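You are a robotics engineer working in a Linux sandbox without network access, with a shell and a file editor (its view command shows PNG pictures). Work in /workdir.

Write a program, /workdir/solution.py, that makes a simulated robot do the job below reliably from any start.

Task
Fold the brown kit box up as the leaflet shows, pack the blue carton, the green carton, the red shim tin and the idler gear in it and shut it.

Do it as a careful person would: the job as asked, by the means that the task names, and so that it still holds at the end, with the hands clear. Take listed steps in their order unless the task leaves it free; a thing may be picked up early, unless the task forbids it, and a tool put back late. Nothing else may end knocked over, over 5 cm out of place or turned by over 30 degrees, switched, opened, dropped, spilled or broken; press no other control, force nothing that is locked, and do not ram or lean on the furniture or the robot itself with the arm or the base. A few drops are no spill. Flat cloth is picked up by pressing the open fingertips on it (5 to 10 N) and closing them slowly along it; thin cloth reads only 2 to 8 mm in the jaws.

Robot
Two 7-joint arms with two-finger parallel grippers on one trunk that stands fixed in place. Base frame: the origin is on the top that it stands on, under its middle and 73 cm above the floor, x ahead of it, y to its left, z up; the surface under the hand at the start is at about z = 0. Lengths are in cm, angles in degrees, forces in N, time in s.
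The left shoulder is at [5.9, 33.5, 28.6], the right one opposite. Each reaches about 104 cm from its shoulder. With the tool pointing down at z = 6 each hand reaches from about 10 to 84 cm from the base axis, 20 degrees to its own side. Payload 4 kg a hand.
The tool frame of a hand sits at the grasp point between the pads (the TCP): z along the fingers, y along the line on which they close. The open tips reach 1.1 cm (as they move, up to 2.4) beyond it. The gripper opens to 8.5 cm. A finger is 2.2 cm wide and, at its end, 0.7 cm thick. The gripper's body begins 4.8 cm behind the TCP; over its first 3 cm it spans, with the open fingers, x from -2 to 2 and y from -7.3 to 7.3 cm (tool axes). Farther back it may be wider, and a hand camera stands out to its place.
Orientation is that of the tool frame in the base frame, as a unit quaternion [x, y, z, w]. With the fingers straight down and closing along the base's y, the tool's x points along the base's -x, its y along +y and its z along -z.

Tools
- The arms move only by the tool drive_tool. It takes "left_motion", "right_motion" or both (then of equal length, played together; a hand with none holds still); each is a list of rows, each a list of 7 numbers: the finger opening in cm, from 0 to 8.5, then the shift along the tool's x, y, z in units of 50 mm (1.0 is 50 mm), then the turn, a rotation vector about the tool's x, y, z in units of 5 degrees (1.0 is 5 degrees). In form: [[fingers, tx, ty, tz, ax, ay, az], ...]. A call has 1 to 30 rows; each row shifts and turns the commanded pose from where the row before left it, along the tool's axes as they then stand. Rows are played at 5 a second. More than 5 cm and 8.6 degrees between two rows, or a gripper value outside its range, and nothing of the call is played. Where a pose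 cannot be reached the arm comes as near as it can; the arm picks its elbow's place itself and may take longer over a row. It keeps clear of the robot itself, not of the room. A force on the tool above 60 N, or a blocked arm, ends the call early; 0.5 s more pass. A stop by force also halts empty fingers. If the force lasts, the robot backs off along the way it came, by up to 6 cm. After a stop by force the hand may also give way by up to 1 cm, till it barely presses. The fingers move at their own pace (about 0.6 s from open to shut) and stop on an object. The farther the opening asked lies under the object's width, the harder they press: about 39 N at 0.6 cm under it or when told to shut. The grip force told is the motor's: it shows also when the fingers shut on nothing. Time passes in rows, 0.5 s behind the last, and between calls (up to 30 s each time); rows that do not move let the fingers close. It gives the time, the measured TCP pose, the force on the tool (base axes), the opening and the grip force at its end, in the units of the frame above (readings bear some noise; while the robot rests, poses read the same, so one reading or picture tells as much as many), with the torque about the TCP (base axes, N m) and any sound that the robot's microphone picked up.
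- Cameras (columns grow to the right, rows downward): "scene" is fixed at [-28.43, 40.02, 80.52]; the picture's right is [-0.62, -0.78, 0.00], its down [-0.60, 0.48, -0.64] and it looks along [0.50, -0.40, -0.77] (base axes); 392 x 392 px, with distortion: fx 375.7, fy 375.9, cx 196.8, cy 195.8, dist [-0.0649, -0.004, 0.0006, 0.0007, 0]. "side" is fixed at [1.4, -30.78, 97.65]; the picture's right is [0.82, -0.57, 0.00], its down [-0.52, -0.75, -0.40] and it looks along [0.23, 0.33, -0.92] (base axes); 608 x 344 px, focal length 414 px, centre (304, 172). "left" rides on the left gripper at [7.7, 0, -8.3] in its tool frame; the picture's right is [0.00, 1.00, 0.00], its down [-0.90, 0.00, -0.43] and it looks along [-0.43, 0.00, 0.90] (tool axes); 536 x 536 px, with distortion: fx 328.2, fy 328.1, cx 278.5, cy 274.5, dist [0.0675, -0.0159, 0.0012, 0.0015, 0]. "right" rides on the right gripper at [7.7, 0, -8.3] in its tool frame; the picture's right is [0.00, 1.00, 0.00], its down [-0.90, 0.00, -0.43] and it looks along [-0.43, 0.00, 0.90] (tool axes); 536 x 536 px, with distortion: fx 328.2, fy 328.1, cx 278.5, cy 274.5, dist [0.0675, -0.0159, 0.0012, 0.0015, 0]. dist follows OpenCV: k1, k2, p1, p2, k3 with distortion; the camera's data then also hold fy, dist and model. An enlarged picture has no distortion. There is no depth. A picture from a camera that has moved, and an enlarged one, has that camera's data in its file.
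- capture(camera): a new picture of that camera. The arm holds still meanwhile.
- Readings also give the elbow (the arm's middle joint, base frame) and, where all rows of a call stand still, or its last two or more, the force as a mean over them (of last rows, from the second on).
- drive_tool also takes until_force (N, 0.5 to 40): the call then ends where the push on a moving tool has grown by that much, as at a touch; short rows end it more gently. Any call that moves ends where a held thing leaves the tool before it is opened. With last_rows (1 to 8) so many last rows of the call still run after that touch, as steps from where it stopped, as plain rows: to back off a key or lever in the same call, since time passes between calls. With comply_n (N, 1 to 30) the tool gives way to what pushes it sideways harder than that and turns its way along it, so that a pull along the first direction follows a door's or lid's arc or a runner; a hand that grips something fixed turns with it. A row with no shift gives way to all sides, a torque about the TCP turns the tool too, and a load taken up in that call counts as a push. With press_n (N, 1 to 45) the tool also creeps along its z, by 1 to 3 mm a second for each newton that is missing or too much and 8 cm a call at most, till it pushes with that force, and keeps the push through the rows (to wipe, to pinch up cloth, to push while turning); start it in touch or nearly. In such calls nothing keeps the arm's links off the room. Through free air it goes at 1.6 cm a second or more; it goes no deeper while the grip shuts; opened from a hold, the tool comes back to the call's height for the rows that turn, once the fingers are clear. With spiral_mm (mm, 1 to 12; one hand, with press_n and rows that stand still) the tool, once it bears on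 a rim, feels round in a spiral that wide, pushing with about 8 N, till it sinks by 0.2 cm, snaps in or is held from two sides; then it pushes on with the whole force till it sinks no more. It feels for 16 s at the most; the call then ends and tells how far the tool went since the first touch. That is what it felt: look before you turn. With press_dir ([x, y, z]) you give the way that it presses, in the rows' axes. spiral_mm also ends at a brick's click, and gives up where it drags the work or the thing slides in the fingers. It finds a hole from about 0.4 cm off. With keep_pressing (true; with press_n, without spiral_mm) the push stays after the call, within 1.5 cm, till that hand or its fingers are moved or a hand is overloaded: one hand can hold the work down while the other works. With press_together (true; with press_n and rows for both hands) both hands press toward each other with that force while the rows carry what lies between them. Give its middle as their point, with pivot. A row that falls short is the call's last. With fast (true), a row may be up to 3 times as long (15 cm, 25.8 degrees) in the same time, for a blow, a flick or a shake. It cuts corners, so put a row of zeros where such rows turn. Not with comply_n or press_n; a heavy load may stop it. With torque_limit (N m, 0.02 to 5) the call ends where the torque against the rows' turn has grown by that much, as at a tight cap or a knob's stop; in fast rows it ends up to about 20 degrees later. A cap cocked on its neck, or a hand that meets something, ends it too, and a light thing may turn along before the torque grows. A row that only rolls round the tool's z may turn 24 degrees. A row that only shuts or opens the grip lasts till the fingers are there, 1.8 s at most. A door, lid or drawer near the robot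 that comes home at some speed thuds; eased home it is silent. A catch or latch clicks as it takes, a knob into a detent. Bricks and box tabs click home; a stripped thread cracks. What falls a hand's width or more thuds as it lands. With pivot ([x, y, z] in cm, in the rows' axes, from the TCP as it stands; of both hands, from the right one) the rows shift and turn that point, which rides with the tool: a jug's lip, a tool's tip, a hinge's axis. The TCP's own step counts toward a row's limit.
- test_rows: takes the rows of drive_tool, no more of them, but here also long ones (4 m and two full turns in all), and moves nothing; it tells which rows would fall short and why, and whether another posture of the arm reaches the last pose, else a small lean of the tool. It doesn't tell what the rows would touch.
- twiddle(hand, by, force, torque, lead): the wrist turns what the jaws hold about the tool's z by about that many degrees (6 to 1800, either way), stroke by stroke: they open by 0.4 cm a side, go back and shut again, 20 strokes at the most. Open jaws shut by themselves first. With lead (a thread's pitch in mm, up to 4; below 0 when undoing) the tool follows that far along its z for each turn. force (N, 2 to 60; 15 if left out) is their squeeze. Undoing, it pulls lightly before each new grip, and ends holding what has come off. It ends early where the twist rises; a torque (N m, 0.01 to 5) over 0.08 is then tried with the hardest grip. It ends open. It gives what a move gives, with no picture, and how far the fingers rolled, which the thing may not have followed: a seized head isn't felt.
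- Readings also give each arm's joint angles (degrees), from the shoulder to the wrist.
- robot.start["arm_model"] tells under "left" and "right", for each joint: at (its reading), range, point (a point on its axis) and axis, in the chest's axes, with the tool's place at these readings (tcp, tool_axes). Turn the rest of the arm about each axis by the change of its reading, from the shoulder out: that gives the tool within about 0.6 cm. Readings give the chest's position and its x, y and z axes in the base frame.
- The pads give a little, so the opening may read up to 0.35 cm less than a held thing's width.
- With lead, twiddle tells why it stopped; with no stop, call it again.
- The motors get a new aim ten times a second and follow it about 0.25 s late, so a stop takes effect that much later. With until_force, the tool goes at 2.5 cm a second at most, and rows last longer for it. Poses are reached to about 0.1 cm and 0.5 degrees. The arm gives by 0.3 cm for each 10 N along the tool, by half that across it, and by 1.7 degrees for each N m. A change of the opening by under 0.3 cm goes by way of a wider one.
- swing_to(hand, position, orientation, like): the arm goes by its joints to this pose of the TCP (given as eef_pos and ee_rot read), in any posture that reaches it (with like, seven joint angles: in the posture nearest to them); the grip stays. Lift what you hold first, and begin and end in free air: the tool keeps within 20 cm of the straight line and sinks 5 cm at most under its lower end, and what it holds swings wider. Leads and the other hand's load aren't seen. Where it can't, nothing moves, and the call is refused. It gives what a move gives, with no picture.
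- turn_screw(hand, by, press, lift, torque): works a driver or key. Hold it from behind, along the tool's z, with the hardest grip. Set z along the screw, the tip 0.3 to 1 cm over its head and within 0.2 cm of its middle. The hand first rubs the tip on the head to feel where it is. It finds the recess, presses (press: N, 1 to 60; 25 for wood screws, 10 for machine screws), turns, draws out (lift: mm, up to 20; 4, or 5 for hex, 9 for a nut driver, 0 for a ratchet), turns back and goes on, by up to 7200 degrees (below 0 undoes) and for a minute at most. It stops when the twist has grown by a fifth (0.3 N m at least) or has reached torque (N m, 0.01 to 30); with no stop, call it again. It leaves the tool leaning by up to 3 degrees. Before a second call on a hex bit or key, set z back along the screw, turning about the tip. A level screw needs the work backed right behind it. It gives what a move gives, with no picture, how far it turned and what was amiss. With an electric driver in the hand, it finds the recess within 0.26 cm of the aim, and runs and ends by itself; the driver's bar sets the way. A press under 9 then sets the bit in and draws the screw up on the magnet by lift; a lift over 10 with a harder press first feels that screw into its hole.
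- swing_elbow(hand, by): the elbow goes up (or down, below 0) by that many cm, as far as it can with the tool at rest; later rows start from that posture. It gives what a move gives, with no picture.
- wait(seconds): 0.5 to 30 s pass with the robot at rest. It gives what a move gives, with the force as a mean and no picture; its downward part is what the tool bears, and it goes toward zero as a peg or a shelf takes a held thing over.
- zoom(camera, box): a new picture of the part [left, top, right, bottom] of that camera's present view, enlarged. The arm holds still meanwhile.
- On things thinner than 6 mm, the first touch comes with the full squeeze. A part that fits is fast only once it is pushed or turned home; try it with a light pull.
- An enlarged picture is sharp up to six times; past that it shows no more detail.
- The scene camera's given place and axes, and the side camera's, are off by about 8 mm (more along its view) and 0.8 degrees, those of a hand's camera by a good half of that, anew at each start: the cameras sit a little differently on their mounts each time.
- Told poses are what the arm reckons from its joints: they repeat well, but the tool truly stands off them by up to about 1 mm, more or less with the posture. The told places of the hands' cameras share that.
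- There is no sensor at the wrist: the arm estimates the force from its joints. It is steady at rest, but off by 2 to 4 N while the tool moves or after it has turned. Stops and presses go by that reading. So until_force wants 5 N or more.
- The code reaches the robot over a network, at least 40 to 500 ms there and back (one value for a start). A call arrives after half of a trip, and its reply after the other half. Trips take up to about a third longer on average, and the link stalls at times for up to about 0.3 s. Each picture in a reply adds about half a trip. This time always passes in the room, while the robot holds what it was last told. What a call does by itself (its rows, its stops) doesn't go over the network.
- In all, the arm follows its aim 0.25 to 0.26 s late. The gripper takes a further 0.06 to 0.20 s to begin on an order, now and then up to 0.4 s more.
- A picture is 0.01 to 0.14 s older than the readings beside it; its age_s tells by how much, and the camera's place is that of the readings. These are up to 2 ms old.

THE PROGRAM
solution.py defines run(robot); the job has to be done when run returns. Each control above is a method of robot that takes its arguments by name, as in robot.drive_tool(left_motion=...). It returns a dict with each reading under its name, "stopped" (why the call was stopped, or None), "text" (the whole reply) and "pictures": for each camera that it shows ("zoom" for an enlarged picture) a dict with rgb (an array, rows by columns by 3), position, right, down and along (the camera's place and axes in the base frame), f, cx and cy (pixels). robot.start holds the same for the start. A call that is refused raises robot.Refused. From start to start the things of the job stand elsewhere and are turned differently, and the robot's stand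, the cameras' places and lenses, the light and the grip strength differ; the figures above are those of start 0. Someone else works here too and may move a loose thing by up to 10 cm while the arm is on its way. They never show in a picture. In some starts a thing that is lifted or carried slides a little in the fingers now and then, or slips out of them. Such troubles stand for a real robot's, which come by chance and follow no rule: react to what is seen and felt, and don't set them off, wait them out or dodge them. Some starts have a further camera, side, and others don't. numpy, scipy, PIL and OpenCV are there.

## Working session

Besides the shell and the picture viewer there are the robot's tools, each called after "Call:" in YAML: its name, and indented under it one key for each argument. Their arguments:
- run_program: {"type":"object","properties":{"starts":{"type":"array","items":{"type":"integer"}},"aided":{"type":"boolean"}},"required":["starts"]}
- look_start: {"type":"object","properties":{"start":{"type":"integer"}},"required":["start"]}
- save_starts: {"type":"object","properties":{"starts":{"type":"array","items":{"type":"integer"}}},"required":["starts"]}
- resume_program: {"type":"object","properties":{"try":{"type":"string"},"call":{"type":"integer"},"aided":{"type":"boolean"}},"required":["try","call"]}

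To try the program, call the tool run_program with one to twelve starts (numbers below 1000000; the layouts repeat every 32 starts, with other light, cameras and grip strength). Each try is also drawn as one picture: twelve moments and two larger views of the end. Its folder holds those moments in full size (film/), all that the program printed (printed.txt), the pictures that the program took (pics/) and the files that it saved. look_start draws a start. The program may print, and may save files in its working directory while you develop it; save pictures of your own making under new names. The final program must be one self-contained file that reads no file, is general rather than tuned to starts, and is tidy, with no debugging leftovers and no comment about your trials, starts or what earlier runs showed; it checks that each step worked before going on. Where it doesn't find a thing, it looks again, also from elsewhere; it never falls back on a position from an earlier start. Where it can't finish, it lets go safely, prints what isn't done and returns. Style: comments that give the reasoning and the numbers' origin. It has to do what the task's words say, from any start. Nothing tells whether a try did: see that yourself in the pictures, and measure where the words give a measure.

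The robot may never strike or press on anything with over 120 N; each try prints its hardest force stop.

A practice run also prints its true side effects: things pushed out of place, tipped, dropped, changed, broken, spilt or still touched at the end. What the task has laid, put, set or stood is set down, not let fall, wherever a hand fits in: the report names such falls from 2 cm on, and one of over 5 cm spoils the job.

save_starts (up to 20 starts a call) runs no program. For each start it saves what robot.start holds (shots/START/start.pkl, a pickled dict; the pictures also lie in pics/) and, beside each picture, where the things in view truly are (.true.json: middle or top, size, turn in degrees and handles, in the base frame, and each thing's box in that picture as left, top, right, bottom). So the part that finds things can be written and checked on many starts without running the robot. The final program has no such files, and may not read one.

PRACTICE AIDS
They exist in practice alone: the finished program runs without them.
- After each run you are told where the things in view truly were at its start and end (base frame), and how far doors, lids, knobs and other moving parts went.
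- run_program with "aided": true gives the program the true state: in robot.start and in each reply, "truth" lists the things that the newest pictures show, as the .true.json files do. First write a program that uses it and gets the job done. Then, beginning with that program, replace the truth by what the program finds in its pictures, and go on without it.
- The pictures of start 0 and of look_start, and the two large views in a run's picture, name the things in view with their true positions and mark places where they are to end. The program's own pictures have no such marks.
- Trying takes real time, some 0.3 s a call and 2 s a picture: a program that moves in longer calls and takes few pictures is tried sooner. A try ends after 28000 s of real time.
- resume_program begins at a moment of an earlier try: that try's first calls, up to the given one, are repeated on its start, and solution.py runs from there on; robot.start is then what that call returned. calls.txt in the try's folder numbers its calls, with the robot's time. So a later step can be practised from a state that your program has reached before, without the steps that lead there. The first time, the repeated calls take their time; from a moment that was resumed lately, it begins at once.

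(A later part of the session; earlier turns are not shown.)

```bash
cd /workdir && cat mk && wc -l src/* && cat src/4_job.py
```

```text
#!/bin/bash
# mk [extra]: debug build;  mk final: the deliverable
cd /workdir
if [ "$1" = final ]; then cat src/[1-5]_*.py > solution.py; else cat src/[1-5]_*.py dev/dbg.py $1 > solution.py; fi
python3 -m py_compile solution.py; python3 -m pyflakes solution.py 2>/dev/null
  284 src/1_base.py
   90 src/2_model.py
  378 src/3_eyes.py
  373 src/4_job.py
  381 src/5_run.py
 1506 total
# ---------------------------------------------------------------- folding

def hold_down(box, x, y, R, force):
    """Waypoints that press the shut fingers on the box's bottom (the arm gives 0.03 cm per N)."""
    corner = abs(R[2, 0]) * HALF_WIDTH + abs(R[2, 1]) * PAD
    touch = CARD + corner
    return [box.way((x, y, 8), R), box.way((x, y, touch + 0.6), R),
            box.way((x, y, touch - 0.15 - 0.032 * force), R, step=0.4)]


def pushing(panel, x, z, step=0.7):
    """Upright, shut fingers whose narrow side faces the panel frame's -X, its low corner at (x, z)."""
    return panel.way((x + HALF_WIDTH, 0, z), down(), step=step)


def stand_up(arms, s, panel, width, holding):
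    """Stand a flat panel upright.  Its frame lies on its crease, with X toward its cut edge.

    Nothing fits under the card.  So the fingertip stands on the table and aims about 1 cm
    into the edge, which presses with some 10 N, and friction takes the edge up.  Let go, the
    panel keeps a slope, and the second pass gets the tip well behind it.
    """
    def path(points, step):
        return [pushing(panel, *point, step) for point in points]

    outside = width + 0.7
    arms.move({s: path([(outside, 8), (outside, 0.7)], 4.5) + path([(outside, -0.1), (width - 1.2, -0.1)], 0.5),
               -s: holding}, wait=0.2)
    first = [polar(width - 1.1, a) for a in (5, 12, 20, 30, 40, 50, 62, 75)]
    second = [((width - 0.3) * cos(a) + CARD / 2, max(width * sin(a) - 1.2, 0.1)) for a in range(10, 91, 10)]
    arms.move({s: path(first, 1) + path([polar(width + 0.4, 50), (outside, 2), (outside, 0.1)], 2) + path(second, 1)})


def drag(arms, box, goal):
    """Slide the flat blank with the fingertips of both hands.

    A pressed panel rubs on the table at its corners.  The blank turns with the fingers only
    if they are about as far apart as these, so they press on small, outlying panels.
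    """
    spots = [(x, s * y) for s in SIDES for x, y in
             ((14, 0), (14, 6), (9.2, 11.3), (3, 11.6), (-3, 11.6), (-9, 11.3), (-18.7, 10.4),
              (-25.6, 5), (-25.6, 0), (-15, 4), (4, 6), (-4, 6))]
    # The arms give and the card creeps under the pads, so the hands go a tenth farther.
    tracks = [np.array([box.toward(goal, share).world((*spot, 0)) for share in np.linspace(0, 1.1, 7)])
              for spot in spots]
    tracks = [t for t in tracks if 9.5 < t[:, 0].min() and t[:, 0].max() < 33.5]
    pairs = [{LEFT: a, RIGHT: b} for a in tracks for b in tracks if a[:, 1].min() > 2 and b[:, 1].max() < -2]
    if not pairs:
        raise Trouble("the blank cannot be reached with both hands")
    pair = max(pairs, key=lambda p: np.linalg.norm(p[LEFT][0] - p[RIGHT][0]))
    for lean in (0, 8, 16, 24, 30):
        R = down(x=lean)
        if all(arms.chain[s].span(TABLE.way(p, R)) > 26.5 for s in SIDES for p in pair[s]):
            break
    arms.move({s: hold_down(TABLE, *pair[s][0, :2], R, 8) for s in SIDES})
    # A leaning finger that is pushed tip first would dig in, so the press is regulated.
    slides = {s: [arms.aim[s]._replace(p=arms.aim[s].p + p - track[0], step=1.5) for p in track]
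              for s, track in pair.items()}
    arms.move(slides, wait=0.2, press_n=12, press_dir=(-R[2]).tolist())
    arms.move({s: [arms.above(s, 6)] for s in SIDES})
    arms.sync()


def raise_side(arms, box, s):
    """Stand up one side wall.

    It must rest above 80 degrees, or its front ear stands too high for the front wall to
    roll over.  That takes a bend of about 150, against the ears, which splay meanwhile.
    """
    x = 2   # ahead of the middle, where the wrists have room
    side = Frame(*box.world((x, s * WALL_Y, 0))[:2], box.heading + s * 90)

    def behind(angle, step=0.7):
        return pushing(side, *(polar(3.3, angle) + polar(CARD / 2, angle - 90) + (0, CARD / 2)), step)

    stand_up(arms, s, side, WALL, hold_down(box, x, -s * 4, down(-s * 60, y=-s * 15), 25))
    arms.move({s: [behind(a) for a in np.linspace(100, 168, 7)]}, wait=3)
    arms.move({s: [behind(a, 2) for a in (135, 105, 75)] + [pushing(side, 2, 8, 4.5)],
               -s: [arms.aim[-s]] * 3 + [arms.above(-s, 8)]})


def fold_ear(arms, box, s, end):
    """Fold in the ear at the front (end +1) or the back (-1) of a side.

    Ears must rest square, or they stand on the wall that is to rise: that takes 160 degrees.
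    """
    def behind(angle, z=1.5):
        return box.way((end * (EAR_X + 3.8 * cos(angle) + 2 * PAD * sin(angle)),
                        s * (WALL_Y + CARD / 2 - 3.8 * sin(angle) + HALF_WIDTH * cos(angle)), z), down(s * 90))

    arms.move({s: [behind(-65, 8), behind(-65)],
               -s: hold_down(box, 2 * end, -s * 4, down(-s * 60, y=-s * 15), 25)})
    arms.move({s: [behind(a) for a in np.linspace(-35, 157, 9)]}, wait=1.6)
    away = [behind(100), behind(70, 2.5)]
    if end > 0:
        # That has pushed the still loose side outward, so nudge it square again.
        side = Frame(*box.world((4, s * WALL_Y, 0))[:2], box.heading + s * 90)
        away += [behind(0, 3.3), behind(-40, 3.3), pushing(side, 2, 3.3, 4.5),
                 pushing(side, -0.5, 3.3), pushing(side, -0.5, 3.3), pushing(side, 1, 3.3)]
    arms.move({s: away})
    arms.move({hand: [arms.above(hand, 7)] for hand in SIDES})


def on_inner_wall(wall, hook):
    """(X, z) of a spot on the inner wall's back, for the front wall's angle and the hook's own."""
    top = (WALL_X, CARD / 2) + polar(TOP_X - WALL_X, wall)
    top += polar(INNER_X - TOP_X, wall + min(hook - 12, 90))
    return top + polar(3.2, wall + hook) + polar(CARD / 2, wall + hook - 90)


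def roll_front(arms, box):
    """Raise the front wall, roll its inner wall over the ears and set the tabs in their slots."""
    def tip(point, edge, step=0.7):
        return box.way((point[0], 0, point[1]), down(), step=step, at=(edge * HALF_WIDTH, 0))

    stand_up(arms, LEFT, Frame(*box.world((TOP_X, 0, 0))[:2], box.heading), END_X - TOP_X,
             hold_down(box, -5, 0, down(-90, x=-14, y=-14), 38))
    # The top creases give first and make a hook, which, pushed from behind, takes the
    # wall up and passes over the ears.
    arms.move({LEFT: [tip(on_inner_wall(a, 91 - a / 8), -1) for a in (10, 30, 50, 70, 85, 90)]})
    # Rolling the hook down also draws the ears and the sides square.
    arms.move({LEFT: [tip(on_inner_wall(90, a), 1) for a in (88, 104, 120, 135)]
               + [tip((3.8, 1.5), 1, 0.4), tip((3.9, 0.8), 1, 0.4)]})
    # The tabs now scrape over the bottom.  They jam unless the push is low, slow and rising;
    # it takes about 22 N, so an aim 2 cm beyond the wall.  A rub downward clicks them home.
    arms.move({LEFT: [tip(point, 1, 0.08) for point in ((4.4, 0.8), (6.8, 1.5), (8.3, 1.7), (8.5, 1.7))]
               + [tip(point, 1, 0.2) for point in ((8, 1), (7, 0.8))]})
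    arms.move({LEFT: [tip((4.5, 1.1), 1), tip((4.5, 8), 1, 4.5)], RIGHT: [arms.aim[RIGHT], arms.above(RIGHT, 8)]})


def press_front(arms, box):
    """The left hand keeps the front wall just closed, the right one presses its tabs home."""
    def over(y, z, step=4.5):
        return box.way((DOUBLE_X - 0.25, y, z), down(-90, y=-22), step=step)

    arms.grip(LEFT, arms.gap(LEFT) + 0.05)
    # The wall's top is 4.65 high; aiming the tip's corner 1.2 cm lower presses with some 35 N.
    arms.move({RIGHT: [over(-12, 9), over(-5.5, 7), over(-5.5, 6), over(-5.5, 3.85, 0.3)]}, wait=0.6)
    arms.move({RIGHT: [over(-5.5, 7), over(-12, 10)]})
    arms.grip(LEFT, arms.gap(LEFT) + 2)
    arms.move({LEFT: [arms.above(LEFT, 8)]})


def catch_front(arms, box):
    """Close a rolled front wall that has sprung open, between the fingers of one hand.

    The outer finger sets the wall upright.  The hand leans outward at first, so that the
    inner finger passes over the inner wall's end.
    """
    y, face = 3, WALL_X + CARD / 2

    def outside(x, z, gap=8, step=1):
        return box.way((x, y, z), down(90, x=40), gap, step, at=(0, gap / 2))

    def astride(point, lean):
        gap = (face - 0.1 - point[0]) / cos(lean) + 3.5 * max(sin(-lean), 0)
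        return box.way((point[0], y, point[1]), down(90, x=lean), gap, 0.5, at=(0, -gap / 2))

    arms.move({LEFT: [outside(14, 10, step=4.5), outside(13, 5, step=4.5), outside(11.3, 2, step=2)],
               RIGHT: hold_down(box, -5.2, -2, down(-90, x=-14, y=-10), 25)})
    arms.move({LEFT: [outside(9, 2.5), outside(8, 3.2)] + [outside(face - 0.2, 3.4, gap) for gap in (8, 5, 5)]})
    arms.move({LEFT: [astride(on_inner_wall(90, hook), lean) for hook, lean in ((70, 35), (90, 19), (110, 0), (135, -3))]
               + [astride(point, -6) for point in ((3.9, 1.4), (4, 0.75), (4.4, 0.7))]})
    # Both walls stick to their pads.  Rocking outward thus lifts the tabs over the bottom
    # as the hand squeezes, and rocking back pushes them down into their slots.
    for leans in ([-6], [-4, -2, 0, 2], [0, -4, -8, -8, -4, 0]):
        arms.move({LEFT: [box.way((DOUBLE_X - 0.2 + 1.7 * sin(a), y, 0.8), down(90, x=a)) for a in leans]}, wait=1.6)
    arms.move({RIGHT: [arms.above(RIGHT, 9)]})
    press_front(arms, box)


def pinch_front(arms, box, s, y=0.0, lean=0.0, play=0.0):
    """Take the box by its three-ply front wall, which may stand up to `play` farther out."""
    def astride(z, play):
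        return box.way((DOUBLE_X + play / 2, y, z), down(s * 90, y=lean), 3.4 + play)

    arms.move({s: [astride(9, play), astride(1.3, play), astride(1.3, play / 2), astride(1.3, 0)]})
    if not 2 * CARD < arms.grip(s) < 4 * CARD:
        raise Trouble("the front wall is not rolled over the ears")


def lock_front(arms, box):
    """Squeeze a front wall that stands but has not clicked, which brings the tabs over their slots."""
    pinch_front(arms, box, LEFT, y=3)
    press_front(arms, box)


def carry(arms, box, goal):
    pinch_front(arms, box, LEFT)
    there = goal.way((DOUBLE_X, 0, 1.3), down(90), step=2)
    arms.move({LEFT: [there]})
    arms.grip(LEFT, 3)
    arms.move({LEFT: [arms.above(LEFT, 7)]})


def lid_points(back, lid, flap):
    """(X, z) of the flap's crease and of its cut end, for the three creases' angles."""
    crease = (-WALL_X, CARD / 2) + polar(WALL, 180 - back) + polar(LID, 180 - back - lid)
    return crease, crease + polar(FLAP, 180 - back - lid - flap)


# The upright lid stands a little behind its crease, so that the back wall stays off the ears.
LID_X = -7.3
FLAP_Z = CARD / 2 + WALL + LID


def on_lid(box, s, z, gap, step=4.5):
    """Astride the upright lid from above, leaning aside to leave room for the other hand."""
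    return box.way((LID_X, s * 4, z), down(s * 90, y=s * 22), gap, step)


def pinch_lid(arms, box, s):
    arms.move({s: [on_lid(box, s, FLAP_Z - 2, 2.5, 1.5)]})
    if not CARD / 2 < arms.grip(s) < 2 * CARD:
        raise Trouble("the lid is not in the fingers")


def raise_lid(arms, box, angles):
    """Stand back wall and lid upright at LID_PLACE; the right hand ends holding the lid.

    The left hand tips the box nose down, so that the right one can fork the flap's end in
    mid air; the box is then set down again while that end goes on up.  The end sticks to
    the pad where it meets it, and the least push along the lid would buckle the crease
    between lid and back wall.  So the finger meets it low and then draws it upward.
    """
    nose = vec(WALL_X + CARD / 2, 0, 0)
    chord = lid_points(angles["back"], angles["lid"], angles["flap"])[1] - (-WALL_X, CARD / 2)
    slope, length = wrap(180 - bearing(chord)), np.linalg.norm(chord)
    # (tilt, lift, step ahead): 3 cm ahead let the flat lid rise past the trunk; then rising
    # and drawing back keeps the leaning hand off what stands in front.
    tipping = [(0, 0, 3), (10, 1.3, 3), (20, 3.3, 2), (30, 4, 0)] if slope < 25 else [(0, 0, 0)]

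    def tipped(point, tilt, lift, ahead):
        return nose + turn("y", tilt) @ (vec(*point) - nose) + (ahead, 0, lift)

    def carrier(tip):
        return LID_PLACE.way(tipped((DOUBLE_X, 0, 1.3), *tip), turn("y", tip[0]) @ down(90), step=2.5)

    def fork(tip, angle, offset, gap=8):
        x, z = (-WALL_X, CARD / 2) + polar(length, 180 - angle)
        return LID_PLACE.way(tipped((x, -4.5, z), *tip) + offset, down(-90, y=-15), gap, at=(0, gap / 2))

    pinch_front(arms, box, LEFT)
    top = vec(*tipping[-1])
    arms.move({LEFT: [carrier(tip) for tip in tipping], RIGHT: [fork(top, slope, (6, -12, 4))]})
    arms.move({RIGHT: [fork(top, slope, offset) for offset in ((-1.5, 0, 3), (-1.5, 0, -3), (-0.35, 0, -3))]})
    shares = np.linspace(0, 1, 26)
    arms.move({LEFT: [carrier((1 - u) * top) for u in shares],
               RIGHT: [fork((1 - u) * top, slope + u * (90 - slope), (0, 0, min(3 * u - 2, -1.3))) for u in shares]
               + [fork((0, 0, 0), 90, (-0.3, 0, -1.3), 2.5)]})
    pinch_lid(arms, LID_PLACE, RIGHT)
    arms.grip(LEFT, 3)
    arms.move({LEFT: [arms.above(LEFT, 8)]})


def fold_wing(arms, box, s):
    """Fold one wing of the lid, which the other hand holds upright.

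    Wings only enter the box if they rest past square, so each is creased flat on the lid.
    A pinched lid swivels easily; hence the wing is twisted and squeezed, never just pushed.
    """
    crease = vec(LID_X, s * WING_Y, 12.5)

    def pinching(angle, gap, r=2.2):
        Q = turn("z", -s * angle)
        return box.way(crease + Q @ (0, s * r, 0), Q @ down(s * 90, y=s * 14), gap)

    def astride(angle, gap, r=2.2, step=1):
        """One finger on the wing's back, the other behind the lid, the crease between them."""
        out, ahead = polar(r, angle) + polar(CARD / 2, angle - 90)
        R = turn("z", s * min(45, 90 - angle / 2)) @ down(s * 90, y=s * 6)
        return box.way(crease + (ahead, s * out, 0), R, gap, step, at=(-HALF_WIDTH, s * gap / 2))

    def beside(ahead, out, gap):
        return box.way(crease + (ahead, s * out, 0), down(s * 90, y=s * 6), gap)

    arms.move({s: [beside(8, 7, 4), pinching(0, 4, 6.5), pinching(0, 4)]})
    if arms.grip(s) > CARD / 2:
        arms.move({s: [pinching(a, 0) for a in range(8, 113, 8)]})
        arms.move({s: [pinching(104, 1.2), pinching(80, 1.2, 2.4), pinching(56, 1.2, 2.4),
                       pinching(50, 1.2, 6.5), pinching(0, 2, 6.5)]})
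    else:
        arms.move({s: [pinching(0, 2, 6.5)]})
    for _ in range(3):
        arms.move({s: [astride(25, 3.8, 5.5, 2), astride(45, 3.8, step=2), astride(70, 3.8), astride(90, 3.8),
                       astride(110, 3.1), astride(130, 2.4), astride(150, 1.6, 2.4)]})
        arms.move({s: [astride(168, 0.6, 2.6), astride(178, 0, 2.6)]}, wait=2)
        two_ply = 1.6 * CARD < arms.gap(s) < 3.4 * CARD
        arms.move({s: [beside(1.5, -0.4, 4.5), beside(1.8, 0.3, 5.5), beside(1.8, 5, 5.5)]})
        if two_ply:
            return
    raise Trouble("a wing would not fold")


def hand_over(arms, box):
    """Pass the upright lid from the right hand to the left."""
    arms.move({LEFT: [box.way((LID_X, 13, 19), down(90, y=14), 4), on_lid(box, LEFT, 19, 4, 3)]})
    pinch_lid(arms, box, LEFT)
    arms.grip(RIGHT, 3)
    arms.move({RIGHT: [on_lid(box, RIGHT, 19, 3), box.way((LID_X, -15, 19), down(-90, y=-14), 3)]})


def fold_flap(arms, box):
    """With the lid in the left hand: take the box to SHUT_PLACE, crease the flap, lay the lid back."""
    def pinching(angle, gap=0, r=1.3, back=90):
        x, z = lid_points(back, 0, 0)[0] + ((LID_X + WALL_X) * (back == 90), 0)
        Q = turn("y", angle + back - 90)
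        return SHUT_PLACE.way(vec(x, 3, z) + Q @ (0, 0, r), Q @ down(90, y=0.6 * (back - 40)), gap)

    arms.move({RIGHT: [box.way((DOUBLE_X, -11, 12), down(-90, y=-15), 5)]})
    pinch_front(arms, box, RIGHT, -4, -15, play=2.6)  # the springy back wall has pushed the box ahead
    arms.move({LEFT: [on_lid(SHUT_PLACE, LEFT, FLAP_Z - 2, 0, 1)],
               RIGHT: [SHUT_PLACE.way((DOUBLE_X, -4, 1.3), down(-90, y=-15), step=1)]})
    arms.grip(LEFT, 1.5)
    arms.move({LEFT: [pinching(0, 1.5)._replace(step=1)]})
    if arms.grip(LEFT) < CARD / 2:
        raise Trouble("the flap is not in the fingers")
    # 96 degrees leave the flap at 45, and the back wall by now rests at 40.
    arms.move({LEFT: [pinching(a) for a in range(8, 97, 8)]}, wait=2)
    arms.move({LEFT: [pinching(70)] + [pinching(45, back=b) for b in (90, 80, 70, 60, 50, 42)]})
    arms.move({s: [arms.aim[s]._replace(gap=3)] for s in SIDES}, wait=0.2)
    arms.move({LEFT: [pinching(45, 3, 8, 42)], RIGHT: [arms.above(RIGHT, 8)]})


def shut_lid(arms, box, angles):
    """Swing the lid over, tuck its flap behind the front wall and press it down.

    The left hand's rear finger pushes the lid, 2.2 cm from the flap's crease, while its
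    front finger bends the flap.  The right hand keeps the box from sliding: first in front,
    then, against the push on the flap, from behind.
    """
    rear, front, bent = 2.2, 1.7, 118

    def fork(point, gap=8, lean=0, step=2):
        return box.way((point[0], 0, point[1]), down(90, x=lean), gap, step, at=(0, -gap / 2))

    def on_top(slope):
        return (-WALL_X, WALL + CARD / 2) + polar(LID - rear, slope) + polar(CARD / 2, slope + 90)

    def tucking(slope, flap):
        span = (rear, -CARD / 2) + polar(front, -flap) + polar(CARD / 2, 90 - flap)
        return fork(on_top(slope), np.linalg.norm(span), -slope - bearing(span), 0.7)

    def stop(x, y, z, lean_x, lean_y, step=4.5):
        return box.way((x, y, z), down(-90, x=lean_x, y=lean_y), step=step)

    slope, lid = lid_slope(angles), np.clip(angles["lid"], 0, 50)
    if slope > 90:
        swing = [lid_points(back, lid, 0)[0] - (CARD / 2, rear) for back in np.linspace(angles["back"], 90 - lid, 6)]
    else:
        swing = [lid_points(angles["back"], angles["lid"], 0)[0] - polar(rear, slope)]
    start = swing[0] + polar(2, min(slope, 90) + 90)
    swing += [on_top(a) for a in np.linspace(80 - 0.7 * lid, 42, 5) if a < slope]
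    arms.move({LEFT: [fork((max(start[0], -8), 22), step=4.5), fork(start + (0, 9), step=4.5), fork(start, step=4.5)],
               RIGHT: [stop(9.5, -10, 10, 8, -30)]})
    if slope > 42:
        arms.move({RIGHT: [stop(9, -4, 3, 8, -30), stop(7.9, -4, 3, 8, -30, 0.6)]})
        arms.move({LEFT: [fork(p) for p in swing]})
    arms.move({RIGHT: [stop(8.3, -11, 6, 8, -30), stop(5, -14, 5, 0, -15), stop(-12.5, -13, 3, 10, -8),
                       stop(-12.5, -2, 2.5, -2, -10), stop(-7.9, -2, 2.5, -4, -14, 0.8)]})
    # The fingers follow their orders up to 0.6 s late, so each stage waits for them.
    slope = np.clip(slope, 13, 27)
    arms.move({LEFT: [fork(on_top(slope + 6)), fork(on_top(slope), 8, 20 - slope), tucking(slope, 45)]}, wait=0.4)
    arms.move({LEFT: [tucking(min(slope, 30 - flap / 15), flap) for flap in np.linspace(45, bent, 6)]}, wait=0.8)
    if not arms.move({LEFT: [tucking(a, bent) for a in np.linspace(min(slope, 22), 12, 4)]}, until_force=14):
        raise Trouble("the flap met the front wall")
    # The front finger rises before it opens, so that it passes over the front wall.
    arms.move({LEFT: [fork(on_top(11.5), arms.aim[LEFT].gap, 22)]})
    arms.move({LEFT: [fork(on_top(11), 3.2, 5), fork(on_top(11), 5)]}, wait=0.4)
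    arms.move({LEFT: [fork(on_top(a), 5, step=0.5) for a in (7, 3, 0, -1)]}, wait=0.4, until_force=16)
    arms.move({s: [arms.above(s, 8)] for s in SIDES})
```

```bash
cd /workdir && cat src/5_run.py
```

```text
# ---------------------------------------------------------------- the job

def resting(s):
    """Where a hand is out of the other one's way."""
    return TABLE.way((46, s * 42, 20), down(), OPEN)


CRUISE = 15.5   # a height for travel, above the open lid


def grasping(part, lean, height):
    """The hand round a part, with the pads' lowest corner this high once they have closed on it."""
    return part.way((0, 0, height + 0.25 + HALF_WIDTH * abs(sin(lean))), down(x=lean), 5)


def midway(part):
    """A place on the way to a part that keeps the hand well ahead of the trunk and the shoulders."""
    return Frame(32, np.clip(part.y, -18, 18), part.heading)


def strokes(box):
    """The places through which the flat blank is slid to FLAT_PLACE.

    A blank that lies the wrong way round is turned about the middle of its length, midway
    between the trunk and the leaflet, by as much per stroke as the hands can follow.
    """
    swivel = wrap(FLAT_PLACE.heading - box.heading)
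    if abs(swivel) <= 45:
        return [FLAT_PLACE]
    pivot, middle = vec(18, 0), -5.5
    headings = np.linspace(box.heading, box.heading + swivel, int(abs(swivel) // 38) + 2)
    if np.linalg.norm(box.world((middle, 0, 0))[:2] - pivot) < 2:
        headings = headings[1:]
    return [Frame(*(pivot - polar(middle, h)), h) for h in headings] + [FLAT_PLACE]


def work_area(box, flat):
    """(frame, X from, X to, half width) rectangles that the box and the fingers will sweep."""
    area = [(FLAT_PLACE, -28, 21, 13.5), (FLAT_PLACE, 0.5, 3.5, 17.2)]
    if flat:
        places = [box] + strokes(box)
        for a, b in zip(places, places[1:]):
            for share in np.linspace(0, 1, 7)[1:]:
                between = a.toward(b, share)
                area += [(between, -22.5, 12.2, 13), (between, -27.4, END_X, WALL_Y)]
    return area


def clearance(area, place):
    gaps = []
    for frame, rear, front, half in area:
        x, y, _ = frame.local((place.x, place.y, 0))
        gaps.append(np.hypot(max(rear - x, x - front, 0), max(abs(y) - half, 0)))
    return min(gaps)


class Transfer:
    """One hand, at one lean, takes one part along a route of (place, height)."""

    def __init__(self, arms, eyes, name, s, lean):
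        self.arms, self.eyes, self.name, self.s, self.lean = arms, eyes, name, s, lean

    def floor(self, place):
        return CARD * is_inside(self.eyes.box, place)

    def at(self, place, height, gap=None, step=4.5):
        gap = self.arms.aim[self.s].gap if gap is None else gap
        return grasping(place, self.lean, height + self.floor(place))._replace(gap=gap, step=step)

    def move(self, *path, **options):
        self.arms.move({self.s: list(path)}, **options)

    def height(self, place):
        return self.arms.aim[self.s].p[2] - self.at(place, 0).p[2]

    def is_holding(self):
        return self.arms.aim[self.s].gap == 0 and self.arms.gap(self.s) > 1.5

    def feel_down(self, place):
        """Sink straight to the ground, or until something is met; gives the height that is left."""
        self.move(self.arms.above(self.s, -self.height(place))._replace(step=0.45), until_force=9)
        return self.height(place)

    def release(self):
        """Open only a little, as there is no more room in the box."""
        self.arms.grip(self.s, min(self.arms.gap(self.s) + 1.1, OPEN))

    def look_at(self, place):
        """Look down at the part; from a second height too, should glare wash out its paint."""
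        if self.floor(place):
            self.move(self.at(place, 8))
            ways = [self.eyes.box.way((-2.5, 0, z), down(), OPEN) for z in (9, CRUISE)]  # no wall hides a spot
        else:
            self.move(self.at(place, 5))
            ways = [self.at(place, height, OPEN) for height in (5, CRUISE)]
        return self.eyes.pinpoint(self.name, self.s, ways, self.floor(place))

    def pick_up(self, source, square):
        length, width, _ = PARTS[self.name][0]
        # A last look from right above: the part may have been moved meanwhile.
        known = self.eyes.parts[self.name]
        seen = self.look_at(source)
        swivel = 0 if self.floor(source) else (seen.heading - known.heading + 45) % 90 - 45
        if seen.distance(known) > 1.3 or abs(swivel) > 15:
            raise Trouble(f"the {self.name} has moved")
        grasp = seen._replace(heading=source.heading + swivel)
        self.move(self.at(grasp, 5.5, length + 1.3) if self.floor(source) else self.at(grasp, 3))
        if self.feel_down(grasp) > 0.6:
            raise Trouble(f"the fingers do not get round the {self.name}")
        if not width - 0.7 < self.arms.grip(self.s) < (length if square else np.hypot(length, width)) + 0.5:
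            raise Trouble(f"the {self.name} is not squarely in the fingers")

    def take_along(self, route):
        """Carry the part and lower it; gives the height at which it met something."""
        self.move(self.at(*route[0], step=2), *(self.at(*point) for point in route[1:]))
        height = self.feel_down(route[-1][0]) if self.is_holding() else None
        if not self.is_holding():
            del self.eyes.parts[self.name]
            raise Trouble(f"the {self.name} slipped out")
        return height

    def run(self, route):
        source, target = route[0][0], route[-1][0]
        self.move(self.at(midway(source), CRUISE), self.at(source, CRUISE))
        here = source
        try:
            self.pick_up(source, square=self.floor(target) > 0)
            if self.take_along(route) > 0.8 and self.floor(target):
                self.take_along(route[::-1])  # it sits so far off in the fingers that it meets a wall or a neighbour
            else:
                here = target
            self.release()
            self.look_at(here)
        finally:
            if self.is_holding():
                self.feel_down(here)
                self.release()
            self.move(self.arms.above(self.s, CRUISE - self.height(here)), self.at(midway(here), CRUISE))


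class Job:
    # Two rows of two, with room for the fingers between the parts and beside the walls.
    SPOTS = [(x, y) for x in (-3.15, 2.7) for y in (-3.7, 3.7)]

    def __init__(self, robot):
        self.arms = Arms(robot)
        self.eyes = Eyes(self.arms)
        self.creased = set()

    @property
    def box(self):
        return self.eyes.box

    @property
    def angles(self):
        return self.eyes.angles

    def let_go(self):
        """Open what holds anything and lift both hands clear of the box."""
        arms = self.arms
        for s in SIDES:
            try:
                if arms.gap(s) > CARD / 2:
                    arms.grip(s, min(arms.gap(s) + 2, OPEN))
                arms.move({s: [arms.above(s, np.clip(25 - arms.aim[s].p[2], 0, 12))]})
            except Trouble as trouble:
                print(f"The {HAND[s]} hand could not rise: {trouble}")

    def achieve(self, what, act, done, creases=(), tries=4):
        """Do a step and look, until it is seen to be done."""
        for _ in range(tries):
            if done():
                return
            near = None
            try:
                near = act()
            except Trouble as trouble:
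                print(f"Trouble while trying to {what}: {trouble}")
                self.let_go()
            self.eyes.measure(creases, near)
        if not done():
            raise GiveUp(f"could not {what}")

    def is_at(self, place, distance=0.8, angle=3):
        return self.box.distance(place) < distance and abs(wrap(self.box.heading - place.heading)) < angle

    # ---- parts

    def others(self, name):
        return [part for other, part in self.eyes.parts.items() if other != name]

    def obstacles(self, name):
        """Points along the raised panels' edges and round the other parts."""
        points = [np.linspace(face, np.roll(face, 1, 0), 8).reshape(-1, 3)
                  for _, face in slabs(self.box, self.angles).values()]
        points += [part.world([(*polar(2.6, a), 1.8) for a in range(0, 360, 30)]) for part in self.others(name)]
        points = np.concatenate(points)
        return points[points[:, 2] > 1]

    def grasps(self, name, targets):
        """Ways to take a part to one of `targets` without brushing anything, the most upright first.

        Near an arm's base only a leaning hand, or the other arm, can reach.  The hand leans
        about its closing line only, so that both pads stay level on the low part.  A carton
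        that is only set aside may at need be taken by its corners.
        """
        part, obstacles, is_round = self.eyes.parts[name], self.obstacles(name), PARTS[name][1]
        yaws = [] if is_round else [(wrap(part.heading + a), 0) for a in range(0, 360, 90)]
        if is_round or not any(is_inside(self.box, t) for t in targets):
            yaws += [(yaw, 0 if is_round else 100) for yaw in range(-150, 151, 10)]
        if is_inside(self.box, part):
            yaws = [(self.box.heading, 0)]
        options = []
        for s, (yaw, cost), lean in itertools.product(SIDES, yaws, (0, -12, 12, -24, 24, 32)):
            chain, other = self.arms.chain[s], self.arms.chain[-s]
            source = part._replace(heading=yaw)

            def has_room(place):
                # In the box the hand may lean far only away from the nearer wall.
                toward_wall = lean * np.sign(self.box.local((place.x, place.y, 0))[0])
                if is_inside(self.box, place) and not -24 <= toward_wall <= 12:
                    return False
                wrist = chain.wrist(grasping(place, lean, 0))
                return (25.5 < np.linalg.norm(wrist - chain.shoulder) < 69 and wrist[0] > -12
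                        and np.linalg.norm((wrist - other.shoulder)[:2]) > 17 and np.linalg.norm(wrist[:2]) > 11)

            target = has_room(source) and next(filter(has_room, targets), None)
            if target and (is_inside(self.box, part)
                           or min(hand_room(grasping(source, lean, z), obstacles) for z in (0, 4, 8, 12)) > 0.3):
                wrist = chain.wrist(grasping(source, lean, 0))
                cost += abs(lean) + 0.1 * abs(yaw - bearing(wrist - chain.shoulder) / 2)
                if s * part.y < 0:
                    cost += 20 + 2 * max(0, 14 - wrist[0])
                options.append((cost, s, source, lean, target))
        return [option[1:] for option in sorted(options)]

    def route(self, name, source, lean, target):
        """(place, height) for carrying a part, no higher than need be in case it should slip."""
        obstacles, route = self.obstacles(name), []
        places = [source, target] if is_inside(self.box, source) else [source, midway(source), target]
        for start, end in zip(places, places[1:]):
            def is_clear(height):
                high = obstacles[obstacles[:, 2] > height - 1.4]
                return not len(high) or all(hand_room(grasping(start.toward(end, share), lean, height), high) > 3
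                                            for share in np.linspace(0, 1, 12))

            height = next(filter(is_clear, np.arange(3.5, CRUISE, 1.5)), CRUISE)
            route += [(start, height), (end, height)]
        return route

    def transfer(self, name, targets):
        """Pick a part up and set it down at the first of the places that suits."""
        self.arms.park({s: resting(s) for s in SIDES})
        for s, source, lean, target in self.grasps(name, targets)[:30]:
            route = self.route(name, source, lean, target)
            path = [(midway(source), CRUISE), (source, CRUISE), (source, 0), *route, (target, 0), (target, CRUISE)]
            if self.arms.can_reach(s, [grasping(place, lean, height) for place, height in path]):
                return Transfer(self.arms, self.eyes, name, s, lean).run(route)
        raise OutOfReach(f"the {name} is out of reach")

    def set_aside(self, name, area):
        part = self.eyes.parts[name]
        free = [Frame(x, s * y, 0) for x in (22, 26, 30) for y in range(22, 40, 3) for s in SIDES]
        free = [f for f in free if clearance(area, f) > 4.5 and all(f.distance(p) > 9.5 for p in self.others(name))]
        self.transfer(name, sorted(free, key=Frame(30, part.y, 0).distance))

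    def clear_table(self, flat=False):
        """Set aside the parts that lie where the blank or the folding fingers will pass."""
        area = work_area(self.box, flat)
        for name, (size, is_round) in PARTS.items():
            radius = size[0] / 2 if is_round else np.hypot(*size[:2]) / 2
            self.achieve(f"set the {name} aside", lambda: self.set_aside(name, area),
                         lambda: clearance(area, self.eyes.parts[name]) > radius)

    def spots(self):
        return [Frame(*self.box.world((x, y, 0))[:2], self.box.heading) for x, y in self.SPOTS]

    def is_packed(self, name):
        return min(map(self.eyes.parts[name].distance, self.spots())) < 1.3

    def pack(self):
        def put_in(name):
            try:
                self.transfer(name, [f for f in self.spots() if all(f.distance(p) > 4 for p in self.others(name))])
            except OutOfReach:
                self.set_aside(name, work_area(self.box, flat=False))

        def room(name):
            part = self.eyes.parts[name]
            return min(np.hypot(*(self.arms.chain[s].shoulder[:2] - part[:2])) for s in SIDES)

        self.move_box(PACK_PLACE)
        # Parts close to an arm's base allow the fewest grasps, so they choose their spots first.
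        for name in sorted(PARTS, key=room):
            self.achieve(f"pack the {name}", lambda: put_in(name), lambda: self.is_packed(name), tries=6)

    # ---- box

    def place_blank(self):
        def stroke():
            goal = strokes(self.box)[0]
            drag(self.arms, self.box, goal)
            return goal

        self.clear_table(flat=True)
        self.achieve("slide the blank into place", stroke, lambda: self.is_at(FLAT_PLACE), tries=16)

    def fold_front(self):
        def act():
            wall = self.angles["front"]
            step = roll_front if wall < 25 else catch_front if wall < 75 else lock_front
            step(self.arms, self.box)

        self.arms.clicks = 0
        self.achieve("fold and lock the front wall", act,
                     lambda: self.arms.clicks >= 2 and self.angles["front"] > 75, FRONT, tries=5)

    def move_box(self, goal):
        def act():
            carry(self.arms, self.box, goal)
            return goal

        self.achieve("move the box", act, lambda: self.is_at(goal, 1.2, 5))

    def fold_lid(self):
        arms = self.arms

        def act():
            raise_lid(arms, self.box, self.angles)
            box = self.eyes.box = LID_PLACE
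            for s in SIDES:
                if ("wing", s) not in self.creased:
                    fold_wing(arms, box, s)
                    self.creased.add(("wing", s))
                if s == LEFT:
                    hand_over(arms, box)
            fold_flap(arms, box)
            self.creased.add("flap")
            return SHUT_PLACE

        # Wings and flap hardly show in the outline; the finger gaps have told that they were bent.
        self.achieve("fold the lid's wings and flap", act, lambda: len(self.creased) == 3, LID_PARTS)

    def fold(self):
        arms = self.arms
        self.eyes.survey()
        self.place_blank()
        for s in SIDES:
            self.clear_table()
            self.achieve("raise a side", lambda: raise_side(arms, self.box, s),
                         lambda: self.angles["side", s] > 65, [("side", s)])
        for s in SIDES:
            self.achieve("fold a front ear", lambda: fold_ear(arms, self.box, s, 1),
                         lambda: self.angles["front ear", s] > 60, [("front ear", s), ("side", s)])
        self.fold_front()
        self.move_box(LID_PLACE)
        for s in SIDES:
            self.achieve("fold a back ear", lambda: fold_ear(arms, self.box, s, -1),
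                         lambda: self.angles["back ear", s] > 70, [("back ear", s)])
        self.fold_lid()

    def shut(self):
        def act():
            if lid_slope(self.angles) > 70:  # else the lid is in the way of the carrying hand
                self.move_box(SHUT_PLACE)
            shut_lid(self.arms, self.box, self.angles)

        self.achieve("shut the lid", act, lambda: lid_slope(self.angles) < 5, ["lid", "back"], tries=5)


def run(robot):
    job = Job(robot)
    to_do = [("folding the box", job.fold), ("packing the parts", job.pack), ("shutting the lid", job.shut)]
    try:
        while to_do:
            to_do[0][1]()
            to_do.pop(0)
        print("The box is folded, packed and shut.")
    except (GiveUp, Trouble) as reason:
        job.let_go()
        print(f"Stopped: {reason}. Not done: {', '.join(what for what, _ in to_do)}.")
```

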